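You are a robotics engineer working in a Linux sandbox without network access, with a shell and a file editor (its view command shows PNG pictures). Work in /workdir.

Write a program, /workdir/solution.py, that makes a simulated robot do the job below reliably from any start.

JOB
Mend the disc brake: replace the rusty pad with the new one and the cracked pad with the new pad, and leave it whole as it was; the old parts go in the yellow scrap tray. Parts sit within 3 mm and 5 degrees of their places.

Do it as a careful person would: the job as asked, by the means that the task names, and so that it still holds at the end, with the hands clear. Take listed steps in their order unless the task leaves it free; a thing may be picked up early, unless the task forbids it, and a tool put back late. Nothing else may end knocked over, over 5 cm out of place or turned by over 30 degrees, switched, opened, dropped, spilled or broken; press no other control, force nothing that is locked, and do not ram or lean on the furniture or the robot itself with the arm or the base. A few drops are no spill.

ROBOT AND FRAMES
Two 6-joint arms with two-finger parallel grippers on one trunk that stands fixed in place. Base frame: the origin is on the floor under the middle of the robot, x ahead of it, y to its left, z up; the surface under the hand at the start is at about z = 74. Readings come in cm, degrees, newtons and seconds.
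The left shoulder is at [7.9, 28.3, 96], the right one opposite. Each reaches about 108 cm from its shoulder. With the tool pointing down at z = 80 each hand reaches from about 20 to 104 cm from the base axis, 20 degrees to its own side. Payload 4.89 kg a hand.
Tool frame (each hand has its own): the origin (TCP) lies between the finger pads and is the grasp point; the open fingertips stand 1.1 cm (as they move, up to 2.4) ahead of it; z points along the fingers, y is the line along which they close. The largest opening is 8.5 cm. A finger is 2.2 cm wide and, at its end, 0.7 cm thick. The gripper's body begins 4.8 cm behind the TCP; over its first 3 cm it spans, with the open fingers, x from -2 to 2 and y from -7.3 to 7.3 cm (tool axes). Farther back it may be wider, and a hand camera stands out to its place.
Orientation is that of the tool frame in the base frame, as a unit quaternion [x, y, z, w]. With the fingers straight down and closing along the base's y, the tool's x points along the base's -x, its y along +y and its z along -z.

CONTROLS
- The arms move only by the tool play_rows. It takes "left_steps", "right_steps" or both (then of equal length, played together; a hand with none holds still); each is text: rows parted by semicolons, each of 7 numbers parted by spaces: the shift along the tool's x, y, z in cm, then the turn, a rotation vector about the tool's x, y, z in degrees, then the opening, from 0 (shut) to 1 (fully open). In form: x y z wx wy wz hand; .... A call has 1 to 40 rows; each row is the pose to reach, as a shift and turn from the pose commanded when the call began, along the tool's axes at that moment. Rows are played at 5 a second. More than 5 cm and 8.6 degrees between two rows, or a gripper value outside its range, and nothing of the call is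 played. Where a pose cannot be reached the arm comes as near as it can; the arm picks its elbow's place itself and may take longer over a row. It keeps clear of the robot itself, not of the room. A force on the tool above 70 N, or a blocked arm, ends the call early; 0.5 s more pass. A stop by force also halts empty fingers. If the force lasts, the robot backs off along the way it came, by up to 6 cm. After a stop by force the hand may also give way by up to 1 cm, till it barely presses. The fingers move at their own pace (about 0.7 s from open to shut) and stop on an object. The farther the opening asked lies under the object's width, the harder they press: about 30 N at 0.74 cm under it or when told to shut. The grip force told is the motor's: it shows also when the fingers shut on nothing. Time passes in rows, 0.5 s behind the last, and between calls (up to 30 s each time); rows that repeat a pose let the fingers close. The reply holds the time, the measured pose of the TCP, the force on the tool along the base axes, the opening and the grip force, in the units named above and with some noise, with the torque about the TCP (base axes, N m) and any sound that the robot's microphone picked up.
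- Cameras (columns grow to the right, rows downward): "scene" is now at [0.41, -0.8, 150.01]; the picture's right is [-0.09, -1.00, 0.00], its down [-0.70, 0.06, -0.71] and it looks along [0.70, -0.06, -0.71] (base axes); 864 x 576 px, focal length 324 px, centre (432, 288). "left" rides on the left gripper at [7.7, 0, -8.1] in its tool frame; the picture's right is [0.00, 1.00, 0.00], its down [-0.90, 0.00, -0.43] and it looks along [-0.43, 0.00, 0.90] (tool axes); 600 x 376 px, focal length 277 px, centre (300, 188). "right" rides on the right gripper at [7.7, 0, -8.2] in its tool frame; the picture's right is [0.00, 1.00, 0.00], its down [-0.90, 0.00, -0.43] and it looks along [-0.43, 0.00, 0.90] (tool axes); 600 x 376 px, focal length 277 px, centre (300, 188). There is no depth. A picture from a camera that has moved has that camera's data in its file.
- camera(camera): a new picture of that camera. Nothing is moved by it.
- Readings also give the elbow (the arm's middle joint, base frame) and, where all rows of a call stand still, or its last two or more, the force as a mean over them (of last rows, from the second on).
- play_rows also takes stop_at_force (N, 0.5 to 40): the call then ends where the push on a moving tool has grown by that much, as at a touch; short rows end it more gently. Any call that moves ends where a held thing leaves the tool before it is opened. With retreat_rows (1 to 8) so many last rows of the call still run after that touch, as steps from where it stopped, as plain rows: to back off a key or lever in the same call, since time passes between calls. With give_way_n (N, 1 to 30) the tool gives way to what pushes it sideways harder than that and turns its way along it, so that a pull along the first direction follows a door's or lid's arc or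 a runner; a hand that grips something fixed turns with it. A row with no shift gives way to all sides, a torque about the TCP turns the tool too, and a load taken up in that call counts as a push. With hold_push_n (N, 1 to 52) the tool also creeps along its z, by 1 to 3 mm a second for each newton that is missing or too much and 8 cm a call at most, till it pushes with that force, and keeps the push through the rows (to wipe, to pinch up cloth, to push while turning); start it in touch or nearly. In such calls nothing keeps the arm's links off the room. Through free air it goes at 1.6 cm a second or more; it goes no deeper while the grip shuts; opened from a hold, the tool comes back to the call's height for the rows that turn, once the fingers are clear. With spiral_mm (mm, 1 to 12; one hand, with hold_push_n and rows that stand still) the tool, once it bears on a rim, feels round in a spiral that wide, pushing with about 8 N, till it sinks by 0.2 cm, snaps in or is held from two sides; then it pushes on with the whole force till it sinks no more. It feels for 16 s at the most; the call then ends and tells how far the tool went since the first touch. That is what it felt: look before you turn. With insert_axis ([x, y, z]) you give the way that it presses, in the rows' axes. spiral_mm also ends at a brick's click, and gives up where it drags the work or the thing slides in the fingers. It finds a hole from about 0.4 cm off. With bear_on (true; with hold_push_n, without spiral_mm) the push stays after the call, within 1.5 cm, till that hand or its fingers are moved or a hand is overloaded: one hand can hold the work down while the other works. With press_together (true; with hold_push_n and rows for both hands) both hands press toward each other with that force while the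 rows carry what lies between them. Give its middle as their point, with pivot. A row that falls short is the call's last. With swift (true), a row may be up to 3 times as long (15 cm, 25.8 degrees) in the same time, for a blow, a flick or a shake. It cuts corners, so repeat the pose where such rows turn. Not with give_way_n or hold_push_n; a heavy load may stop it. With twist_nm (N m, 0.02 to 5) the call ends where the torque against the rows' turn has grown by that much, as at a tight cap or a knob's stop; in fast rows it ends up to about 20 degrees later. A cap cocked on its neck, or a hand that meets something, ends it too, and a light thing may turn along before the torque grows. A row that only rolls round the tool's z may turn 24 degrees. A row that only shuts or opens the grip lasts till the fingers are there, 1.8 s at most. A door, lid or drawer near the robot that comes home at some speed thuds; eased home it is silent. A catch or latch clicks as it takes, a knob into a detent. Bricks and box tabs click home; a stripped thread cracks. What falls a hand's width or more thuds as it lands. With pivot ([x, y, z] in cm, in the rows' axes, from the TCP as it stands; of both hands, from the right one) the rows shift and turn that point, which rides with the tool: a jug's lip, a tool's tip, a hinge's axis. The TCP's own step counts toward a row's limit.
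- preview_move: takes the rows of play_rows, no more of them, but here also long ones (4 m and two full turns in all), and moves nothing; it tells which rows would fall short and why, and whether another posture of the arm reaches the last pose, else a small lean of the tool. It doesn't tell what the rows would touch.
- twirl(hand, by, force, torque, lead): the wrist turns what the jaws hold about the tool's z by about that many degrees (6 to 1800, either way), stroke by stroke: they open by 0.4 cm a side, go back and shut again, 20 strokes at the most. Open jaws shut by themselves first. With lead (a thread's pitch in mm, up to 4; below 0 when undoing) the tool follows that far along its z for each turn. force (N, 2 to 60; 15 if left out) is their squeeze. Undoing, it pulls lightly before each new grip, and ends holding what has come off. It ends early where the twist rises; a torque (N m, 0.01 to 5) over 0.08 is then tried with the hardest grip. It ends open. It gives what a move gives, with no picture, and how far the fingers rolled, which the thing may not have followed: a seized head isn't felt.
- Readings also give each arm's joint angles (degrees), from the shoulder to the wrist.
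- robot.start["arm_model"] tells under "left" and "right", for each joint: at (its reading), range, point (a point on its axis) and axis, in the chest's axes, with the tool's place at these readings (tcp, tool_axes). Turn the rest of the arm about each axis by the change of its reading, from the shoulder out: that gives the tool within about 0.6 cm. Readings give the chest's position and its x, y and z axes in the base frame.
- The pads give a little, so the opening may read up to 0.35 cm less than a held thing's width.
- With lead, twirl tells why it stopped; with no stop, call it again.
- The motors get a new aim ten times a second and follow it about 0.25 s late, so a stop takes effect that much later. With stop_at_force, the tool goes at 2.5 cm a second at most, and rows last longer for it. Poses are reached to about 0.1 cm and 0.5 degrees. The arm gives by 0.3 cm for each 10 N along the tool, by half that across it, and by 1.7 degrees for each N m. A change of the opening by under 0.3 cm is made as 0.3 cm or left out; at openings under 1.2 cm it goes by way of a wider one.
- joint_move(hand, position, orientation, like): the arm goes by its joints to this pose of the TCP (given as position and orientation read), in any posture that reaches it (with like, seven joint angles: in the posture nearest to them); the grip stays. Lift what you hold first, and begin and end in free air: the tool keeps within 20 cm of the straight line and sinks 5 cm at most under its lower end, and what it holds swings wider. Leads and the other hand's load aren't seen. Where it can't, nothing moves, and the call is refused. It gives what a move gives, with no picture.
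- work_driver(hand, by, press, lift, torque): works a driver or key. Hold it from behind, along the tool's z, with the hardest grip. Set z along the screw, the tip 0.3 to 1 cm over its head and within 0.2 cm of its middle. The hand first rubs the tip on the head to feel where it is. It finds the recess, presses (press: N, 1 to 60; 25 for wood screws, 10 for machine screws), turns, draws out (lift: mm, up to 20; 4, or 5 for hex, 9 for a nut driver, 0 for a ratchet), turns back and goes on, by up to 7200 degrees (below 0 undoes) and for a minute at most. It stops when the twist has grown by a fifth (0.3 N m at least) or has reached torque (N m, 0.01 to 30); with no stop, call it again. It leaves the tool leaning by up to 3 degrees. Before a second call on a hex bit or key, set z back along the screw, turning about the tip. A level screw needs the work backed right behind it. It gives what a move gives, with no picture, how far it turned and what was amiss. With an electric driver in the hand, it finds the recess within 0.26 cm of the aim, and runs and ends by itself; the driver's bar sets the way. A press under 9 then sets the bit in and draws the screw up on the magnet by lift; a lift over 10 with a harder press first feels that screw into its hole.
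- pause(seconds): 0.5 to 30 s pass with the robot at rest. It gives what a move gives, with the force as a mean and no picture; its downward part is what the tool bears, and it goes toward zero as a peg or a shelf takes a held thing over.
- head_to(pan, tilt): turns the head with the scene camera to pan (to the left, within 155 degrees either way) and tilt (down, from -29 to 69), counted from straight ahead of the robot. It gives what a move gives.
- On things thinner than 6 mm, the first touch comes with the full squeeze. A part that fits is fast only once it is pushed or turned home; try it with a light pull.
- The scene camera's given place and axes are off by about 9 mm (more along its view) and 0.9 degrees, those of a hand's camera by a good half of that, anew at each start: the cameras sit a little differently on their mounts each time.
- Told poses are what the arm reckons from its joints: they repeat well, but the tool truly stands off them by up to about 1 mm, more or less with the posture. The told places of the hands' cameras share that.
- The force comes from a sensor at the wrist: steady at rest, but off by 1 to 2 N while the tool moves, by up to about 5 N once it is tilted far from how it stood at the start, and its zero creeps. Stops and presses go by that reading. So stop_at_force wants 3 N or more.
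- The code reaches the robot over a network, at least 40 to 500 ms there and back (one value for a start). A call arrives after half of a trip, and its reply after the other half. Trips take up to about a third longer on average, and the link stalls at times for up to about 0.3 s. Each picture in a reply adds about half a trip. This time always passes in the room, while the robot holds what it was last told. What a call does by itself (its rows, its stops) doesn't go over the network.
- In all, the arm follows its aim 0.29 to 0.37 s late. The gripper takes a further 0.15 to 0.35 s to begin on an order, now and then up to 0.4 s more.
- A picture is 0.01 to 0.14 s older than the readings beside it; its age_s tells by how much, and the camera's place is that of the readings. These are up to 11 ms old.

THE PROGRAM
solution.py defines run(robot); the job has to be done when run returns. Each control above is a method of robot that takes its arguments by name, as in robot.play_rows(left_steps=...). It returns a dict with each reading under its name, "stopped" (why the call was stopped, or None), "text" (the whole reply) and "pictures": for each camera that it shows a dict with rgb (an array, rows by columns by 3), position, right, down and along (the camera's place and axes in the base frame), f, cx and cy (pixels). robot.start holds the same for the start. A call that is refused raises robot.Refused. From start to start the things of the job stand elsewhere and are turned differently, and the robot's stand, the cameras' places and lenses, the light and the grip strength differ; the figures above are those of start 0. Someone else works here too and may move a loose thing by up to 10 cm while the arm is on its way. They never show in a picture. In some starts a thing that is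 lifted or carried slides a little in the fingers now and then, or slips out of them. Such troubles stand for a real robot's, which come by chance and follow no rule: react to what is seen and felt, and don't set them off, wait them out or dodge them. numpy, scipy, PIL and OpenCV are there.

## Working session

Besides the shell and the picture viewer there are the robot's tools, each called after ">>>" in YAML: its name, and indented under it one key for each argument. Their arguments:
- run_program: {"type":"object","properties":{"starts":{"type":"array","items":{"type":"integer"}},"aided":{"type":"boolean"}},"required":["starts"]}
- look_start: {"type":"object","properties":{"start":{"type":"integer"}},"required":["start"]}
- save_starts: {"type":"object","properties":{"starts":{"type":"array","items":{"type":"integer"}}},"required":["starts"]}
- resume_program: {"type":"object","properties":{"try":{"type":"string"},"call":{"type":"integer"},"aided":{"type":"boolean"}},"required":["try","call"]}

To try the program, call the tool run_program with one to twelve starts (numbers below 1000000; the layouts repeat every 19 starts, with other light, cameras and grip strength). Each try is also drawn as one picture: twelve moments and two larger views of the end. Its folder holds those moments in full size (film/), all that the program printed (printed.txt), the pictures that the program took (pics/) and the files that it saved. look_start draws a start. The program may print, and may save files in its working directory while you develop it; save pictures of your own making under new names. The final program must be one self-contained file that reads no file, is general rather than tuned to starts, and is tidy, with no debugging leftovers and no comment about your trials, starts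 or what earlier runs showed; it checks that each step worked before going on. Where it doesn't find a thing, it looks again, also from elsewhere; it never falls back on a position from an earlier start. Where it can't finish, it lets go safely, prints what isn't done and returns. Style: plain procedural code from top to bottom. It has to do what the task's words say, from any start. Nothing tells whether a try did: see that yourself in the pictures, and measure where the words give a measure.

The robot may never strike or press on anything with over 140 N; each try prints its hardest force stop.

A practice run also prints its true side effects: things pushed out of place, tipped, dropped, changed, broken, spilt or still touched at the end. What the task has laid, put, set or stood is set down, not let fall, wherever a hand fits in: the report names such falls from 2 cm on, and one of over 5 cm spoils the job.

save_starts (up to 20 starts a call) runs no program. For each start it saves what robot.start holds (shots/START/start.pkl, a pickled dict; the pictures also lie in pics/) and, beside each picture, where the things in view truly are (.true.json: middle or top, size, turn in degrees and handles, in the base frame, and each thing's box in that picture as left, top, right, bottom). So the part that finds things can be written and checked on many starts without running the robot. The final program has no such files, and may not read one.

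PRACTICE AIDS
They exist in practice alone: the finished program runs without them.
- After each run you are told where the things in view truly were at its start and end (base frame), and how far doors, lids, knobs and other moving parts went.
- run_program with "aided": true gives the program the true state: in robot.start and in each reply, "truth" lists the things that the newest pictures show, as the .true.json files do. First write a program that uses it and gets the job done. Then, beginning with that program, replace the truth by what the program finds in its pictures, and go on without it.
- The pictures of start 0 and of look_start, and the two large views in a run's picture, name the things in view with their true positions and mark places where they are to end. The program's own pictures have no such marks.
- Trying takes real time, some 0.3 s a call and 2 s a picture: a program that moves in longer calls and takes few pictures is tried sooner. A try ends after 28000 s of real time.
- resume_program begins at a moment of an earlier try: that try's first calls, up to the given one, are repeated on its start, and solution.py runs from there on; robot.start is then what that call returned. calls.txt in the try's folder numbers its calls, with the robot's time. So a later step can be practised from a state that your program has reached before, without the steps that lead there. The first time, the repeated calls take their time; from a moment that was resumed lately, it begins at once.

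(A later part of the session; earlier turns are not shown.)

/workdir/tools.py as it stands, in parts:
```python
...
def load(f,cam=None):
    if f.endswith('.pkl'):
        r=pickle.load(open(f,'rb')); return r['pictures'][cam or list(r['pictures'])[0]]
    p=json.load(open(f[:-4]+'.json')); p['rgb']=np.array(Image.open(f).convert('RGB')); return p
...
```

View /workdir/v/a.png

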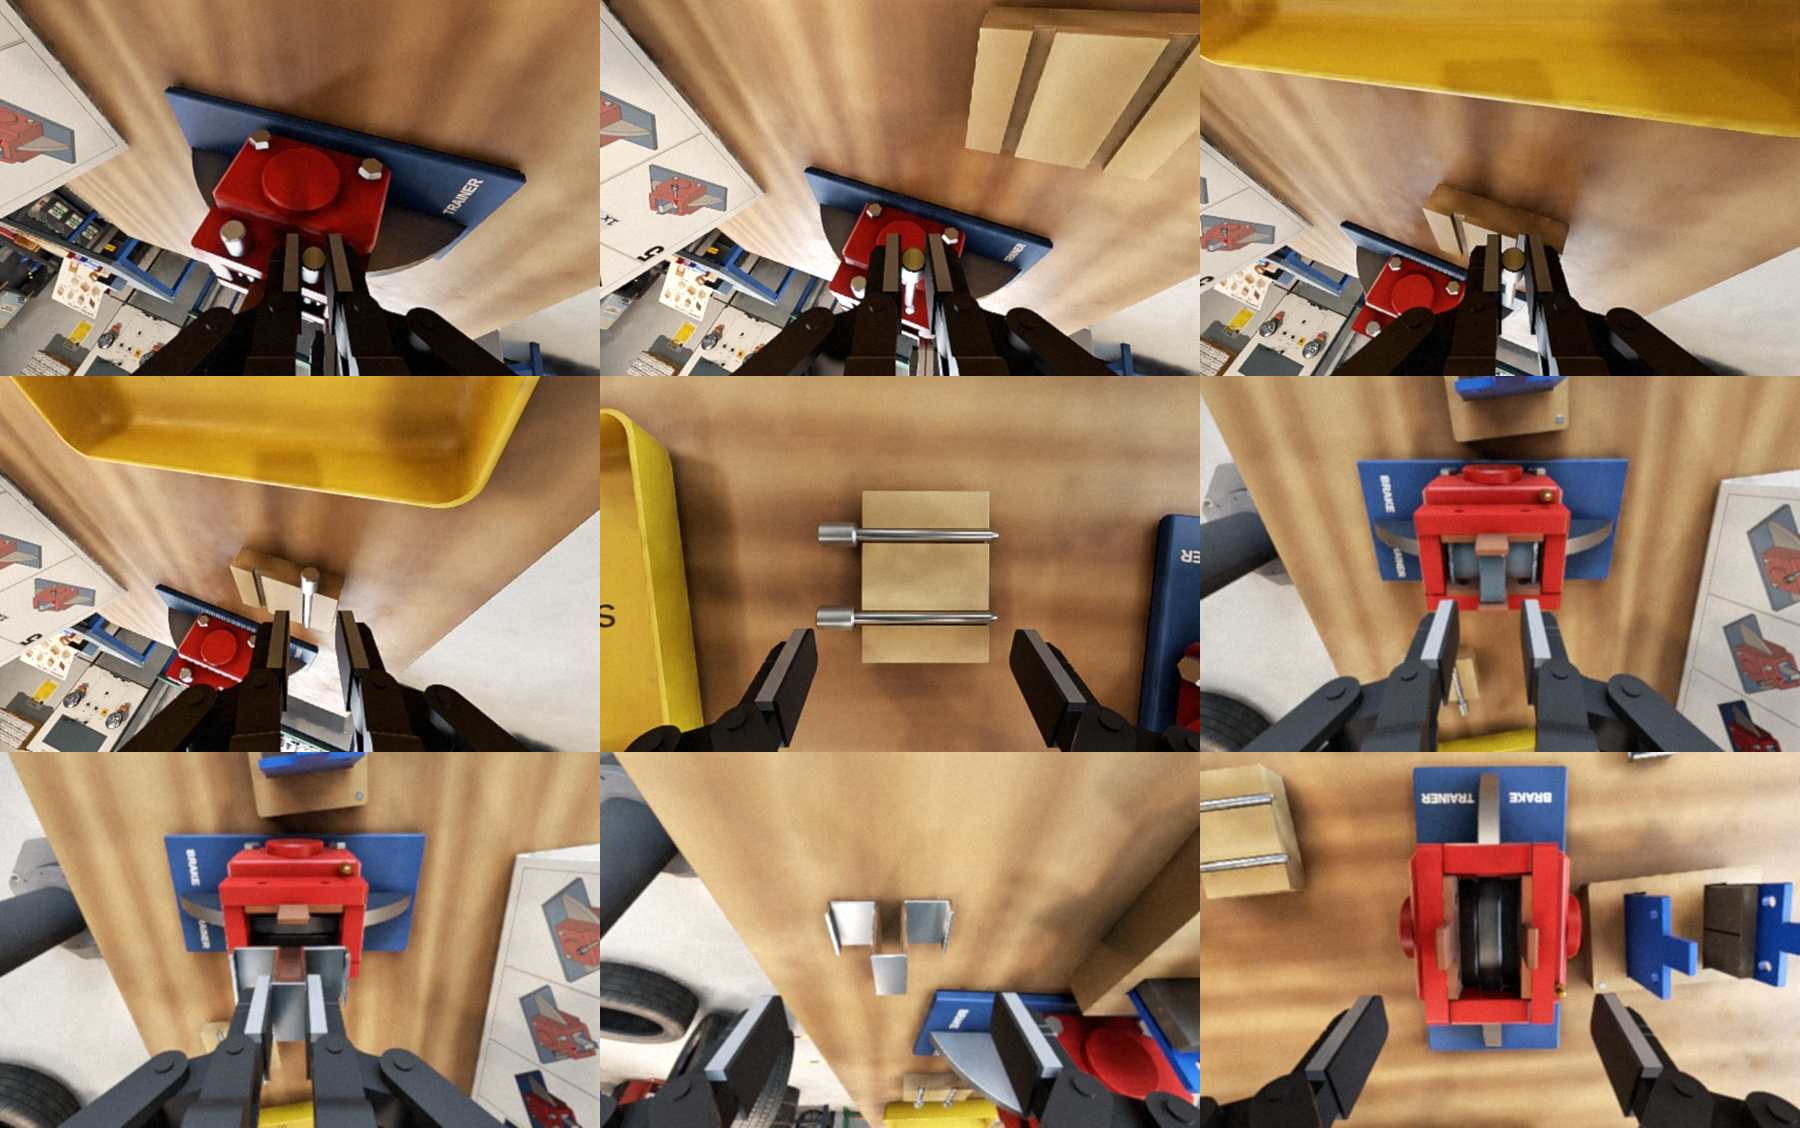

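View /workdir/v/b.png

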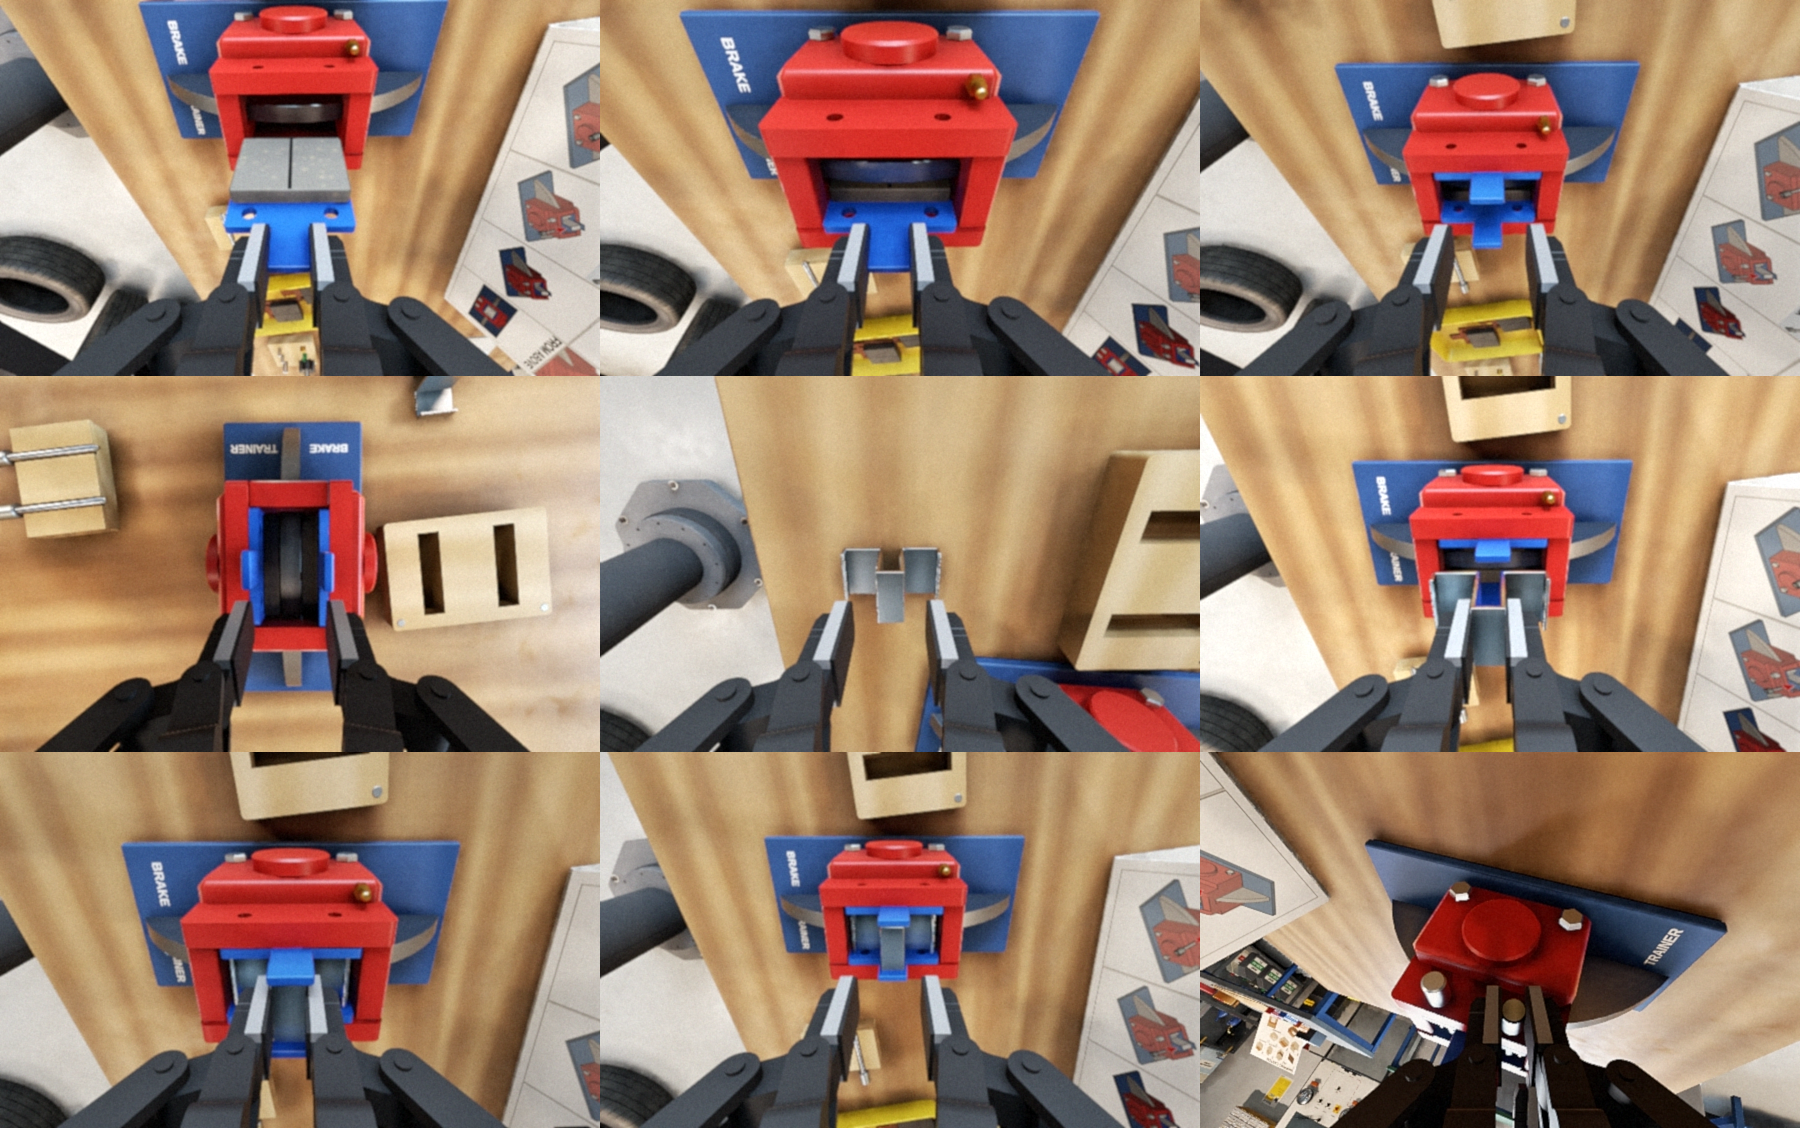

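```bash
cd /workdir && python -c "
from tools import *
im=np.array(Image.open('runs/002_start0/sheet.png').convert('RGB'))
Image.fromarray(cv2.resize(im,None,fx=2,fy=2,interpolation=cv2.INTER_CUBIC)).save('v/a.png')
import pickle
st=pickle.load(open('shots/0/start.pkl','rb'))
print([k for k in st]); print(st['arm_model']['left'])
"; cat kin.py | head -40; cat runs/016_start0/printed.txt | cut -c1-160 | head -70; cat runs/017_start0/printed.txt | cut -c1-130
```

```text
['stopped', 'text', 'clock', 'left_position', 'left_orientation', 'left_force', 'left_torque', 'left_opening', 'left_finger_force', 'left_joint angles', 'left_elbow', 'right_position', 'right_orientation', 'right_force', 'right_torque', 'right_opening', 'right_finger_force', 'right_joint angles', 'right_elbow', 'chest position', 'chest axes', 'head pan, tilt', 'pictures', 'arm_model']
{'at': [-7.77, 4.04, 0.0, 95.18, 99.16, 89.99, -7.77], 'range': [[-170.0, 170.0], [-95.0, 112.0], [0.0, 0.0], [2.0, 164.0], [-66.0, 273.0], [-170.0, 170.0], [-175.0, 175.0]], 'point': [[6.0, 42.0, 0.0], [7.87, 28.33, 0.0], [7.87, 28.33, 0.0], [9.06, 41.71, 42.39], [47.4, 46.94, 36.11], [49.12, 34.36, 36.11], [59.01, 35.71, 26.1]], 'axis': [[0.0, 0.0, -1.0], [-0.1353, 0.9908, 0.0], [0.0, 0.0, 0.0], [-0.1353, 0.9908, 0.0], [0.1353, -0.9908, 0.0], [0.9908, 0.1353, -0.0011], [0.0011, 0.0003, 1.0]], 'slides': [False, False, False, False, False, False, False], 'tcp': [59.0, 35.71, 11.9], 'tool_axes': [[-1.0, -0.0001, 0.0011], [-0.0001, 1.0, -0.0003], [-0.0011, -0.0003, -1.0]]}
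import numpy as np, pickle
from scipy.spatial.transform import Rotation as Rot
class Arm:
    def __init__(s,start,h):
        m=start['arm_model'][h]; s.m=m
        s.idx=[i for i in range(7) if np.linalg.norm(m['axis'][i])>0.5]
        s.ax=np.array(m['axis'])[s.idx]; s.ax/=np.linalg.norm(s.ax,axis=1)[:,None]
        s.pt=np.array(m['point'])[s.idx]+np.array(start['chest position']); s.at=np.array(m['at'])[s.idx]; s.rng=np.array(m['range'])[s.idx]
        s.p0=np.array(m['tcp'])+np.array(start['chest position']); s.R0=np.array(m['tool_axes']).T
    def fk(s,q):
        R=np.eye(3); t=np.zeros(3); A=[];P=[]
        for a,p,d in zip(s.ax,s.pt,np.radians(q-s.at)):
            A.append(R@a); P.append(R@p+t)
            Ri=Rot.from_rotvec(a*d).as_matrix(); t=t+R@(p-Ri@p); R=R@Ri
        return R@s.p0+t,R@s.R0,np.array(A),np.array(P)
    def ik(s,p,R,q=None):
        q=(s.at if q is None else q).copy()
        for it in range(60):
            pp,RR,A,P=s.fk(q)
            e=np.r_[p-pp,20*Rot.from_matrix(R@RR.T).as_rotvec()]
            if np.linalg.norm(e)<0.01: return q
            J=np.r_[np.cross(A,pp-P).T,20*A.T]
            d=np.degrees(np.linalg.solve(J.T@J+0.5*np.eye(6),J.T@e))
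            q=np.clip(q+d*min(1,15/np.abs(d).max()),s.rng[:,0],s.rng[:,1])
        return None
      pad pin [68.9, -4.2, 75.9] 0.0 90; pad pin [73.0, -4.3, 75.9] 0.0 90
grip right t=560.9 [72.58, -9.15, 77.32] F [1.1 1.  0.6] T [-0.16, 0.1, -0.02] open 1.17 29.9  []
      pad pin [68.9, -4.2, 75.9] 0.0 90; pad pin [80.4, 5.6, 82.4] -7.0 90
7.0 [-0.06 -7.01  0.05] [-0.1 -0.3  0.1] [ 0.06 -0.03  0.02]
6.6 [ 0.02 -6.59  0.04] [-0.2 -0.4  0.1] [ 0.04 -0.02 -0.01]
6.2 [-0.01 -6.18 -0.05] [ 1.5 -0.6  0.7] [ 0.22 -0.06 -0.04]
      pad pin [68.9, -4.2, 75.9] 0.0 90; pad pin [80.6, 6.8, 82.3] -6.0 90
5.8 [ 0.03 -5.77  0.01] [-0.  -0.6  0.1] [ 0.07 -0.01  0.  ]
5.4 [ 0.   -5.44 -0.02] [ 0.6 -0.6  0.2] [ 0.09 -0.06 -0.05]
5.0 [ 0.   -5.03  0.03] [ 0.2 -0.5 -0.7] [ 0.14 -0.03  0.05]
4.6 [ 0.07 -4.62  0.06] [ 0.2 -0.4  0.1] [ 0.05 -0.01  0.01]
4.2 [ 0.05 -4.17  0.03] [ 0.6 -0.1 -0.3] [0.04 0.03 0.02]
3.8 [-0.01 -3.93  0.01] [ 1.3 -3.7 -0.5] [ 0.01 -0.01 -0.12]
3.4 [ 0.05 -3.37 -0.  ] [ 1.3 -3.9  0.7] [ 0.14 -0.04 -0.1 ]
3.0 [ 0.1  -3.17  0.01] [-0.1 -8.2  1.3] [ 0.05 -0.07 -0.09]
2.6 [ 0.09 -2.67 -0.  ] [  0.2 -10.8  -0. ] [-0.04 -0.   -0.01]
2.2 [ 0.12 -2.3  -0.01] [  1.  -10.5  -0.6] [-0.16 -0.01 -0.12]
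1.8 [ 0.11 -1.75 -0.03] [  0.6 -10.6  -1.3] [-0.1  -0.07 -0.11]
1.4 [ 0.1  -1.37 -0.02] [  0.6 -10.4  -1.4] [-0.11 -0.04 -0.09]
1.0 [ 0.11 -1.07 -0.04] [  1.3 -10.8  -0.8] [-0.06 -0.08 -0.15]
0.6 [ 0.12 -0.54 -0.02] [  1.3 -10.1  -2.2] [-0.12 -0.11 -0.16]
0.2 [ 0.13 -0.2  -0.03] [  1.  -10.2  -1.8] [-0.16 -0.05 -0.09]
0.0 [ 0.15  0.02 -0.04] [ -0.7 -10.2  -1.5] [-0.16 -0.03 -0.02]
-0.1 [ 0.1   0.11 -0.04] [ -0.4 -10.8  -0.4] [-0.03 -0.05  0.02]
-0.2 [ 0.13  0.12 -0.02] [ -2.9 -13.2   1.9] [ 0.01 -0.06 -0.04]
-0.3 [ 0.14  0.13 -0.02] [ -3.6 -16.    2.1] [ 0.01 -0.04  0.03]
      red brake caliper [79.4, 14.0, 78.6] -89.0 90; new pad [79.6, 15.4, 81.1] 84.0 0; new pad [79.3, 12.7, 81.1] -96.0 0; pad spring [79.4, 14.0, 83.4] -96.0 
      red brake caliper [79.5, 14.1, 78.6] -58.0 90; new pad [79.7, 15.4, 81.1] 84.0 0; new pad [79.3, 12.8, 81.1] -96.0 0; pad spring [79.4, 14.0, 83.4] -96.0 
      pad pin [68.9, -4.2, 75.9] 0.0 90; pad pin [81.4, 13.1, 82.4] -4.0 90
grip right t=631.5 [68.5, -9.15, 77.28] F [1.  1.2 0.8] T [-0.22, 0.14, -0.03] open 1.2 30.1  []
      pad pin [76.4, 6.1, 82.5] -4.0 90; pad pin [81.4, 13.1, 82.4] -4.0 90
7.0 [ 0.04 -6.99 -0.05] [-0.  -0.   0.4] [-0.    0.04  0.01]
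6.6 [-0.01 -6.62 -0.01] [ 1.6 -1.7  0.4] [ 0.01 -0.03 -0.17]
6.2 [ 0.03 -6.17  0.06] [ 1.7 -1.2  0.3] [ 0.13 -0.06 -0.16]
      pad pin [76.7, 7.4, 82.5] -10.0 89; pad pin [81.4, 13.1, 82.4] -5.0 90
5.8 [ 0.08 -5.76 -0.  ] [ 1.9 -1.1 -0.2] [ 0.09 -0.08 -0.25]
5.4 [ 0.02 -5.44  0.08] [ 2.2 -1.3 -0.2] [ 0.12 -0.06 -0.13]
5.0 [ 0.09 -4.97  0.01] [ 0.6 -0.2  0.1] [0.03 0.05 0.03]
4.6 [ 0.13 -4.64 -0.02] [ 0.6 -0.5  0.7] [0.05 0.07 0.04]
4.2 [ 0.1  -4.16  0.03] [ 0.   0.2 -0.1] [-0.05 -0.01 -0.04]
3.8 [ 0.17 -3.97  0.02] [-1.3 -4.8  0.2] [-0.12  0.03  0.07]
3.4 [ 0.09 -3.53 -0.05] [ 1.  -6.6  0.4] [-0.05  0.02 -0.07]
3.0 [ 0.19 -3.22  0.05] [ -0.4 -13.9  -0.8] [-0.25 -0.03 -0.12]
2.6 [ 0.19 -3.02  0.05] [  0.  -25.4  -0.6] [-0.35 -0.03 -0.16]
      red brake caliper [79.5, 14.1, 78.6] -89.0 90; new pad [79.7, 15.5, 81.1] 84.0 0; new pad [79.3, 12.8, 81.1] -96.0 0; pad spring [79.5, 14.1, 83.4] -96.0 
[ 0.18 -2.34  0.01] [  0.8 -14.5  -1. ] [-0.51  0.02 -0.2 ] 1.17 L [74.98, 15.63, 85.67] [-4.0, 4.1, 39.0]
[ 0.17 -1.97  0.01] [  1.8 -15.3  -0.8] [-0.49  0.06 -0.22] 1.17 L [74.99, 15.63, 85.67] [-4.2, 4.1, 39.2]
[ 0.16 -1.51 -0.01] [  1.1 -14.9  -0.4] [-0.52  0.1  -0.18] 1.17 L [74.99, 15.63, 85.67] [-3.5, 4.3, 39.1]
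      red brake caliper [79.5, 14.2, 78.6] -84.0 90; pad pin [77.3, 11.9, 82.4] -9.0 90; pad pin [81.4, 13.2, 82.4] -5.0 90
[ 0.16 -1.1   0.01] [  1.4 -14.8   0. ] [-0.39  0.09 -0.17] 1.17 L [74.99, 15.64, 85.67] [-3.8, 4.3, 38.6]
[ 0.15 -0.79 -0.01] [  2.3 -15.9  -0.4] [-0.41  0.04 -0.19] 1.17 L [74.99, 15.64, 85.67] [-4.1, 4.2, 38.8]
[ 0.18 -0.3  -0.  ] [  1.9 -15.   -1.1] [-0.47  0.1  -0.19] 1.17 L [75.0, 15.65, 85.67] [-4.1, 4.2, 38.7]
      red brake caliper [79.5, 14.2, 78.6] -84.0 90; pad pin [77.4, 13.1, 82.4] -9.0 89; pad pin [81.4, 13.2, 82.4] -5.0 90
[ 0.19  0.06 -0.  ] [  2.1 -15.   -1.2] [-0.42  0.11 -0.18] 1.17 L [75.0, 15.65, 85.67] [-3.6, 4.7, 38.8]
[0.21 0.2  0.01] [ -1.5 -22.3  -0.6] [-0.42  0.11 -0.1 ] 1.17 L [75.0, 15.66, 85.66] [-3.4, 4.6, 38.3]
[ 0.26  0.36 -0.  ] [ -0.5 -27.7  -0.3] [-0.57  0.06 -0.14] 1.17 L [75.01, 15.74, 85.66] [-3.0, 7.3, 38.8]
      red brake caliper [79.6, 14.3, 78.6] -88.0 90; pad pin [77.5, 13.7, 82.4] -9.0 89; pad pin [81.5, 13.4, 82.4] -4.0 90
      red brake caliper [79.6, 14.3, 78.6] -88.0 90; new pad [79.8, 15.6, 81.1] 84.0 0; new pad [79.4, 13.0, 81.1] -96.0 0; pad sp
```

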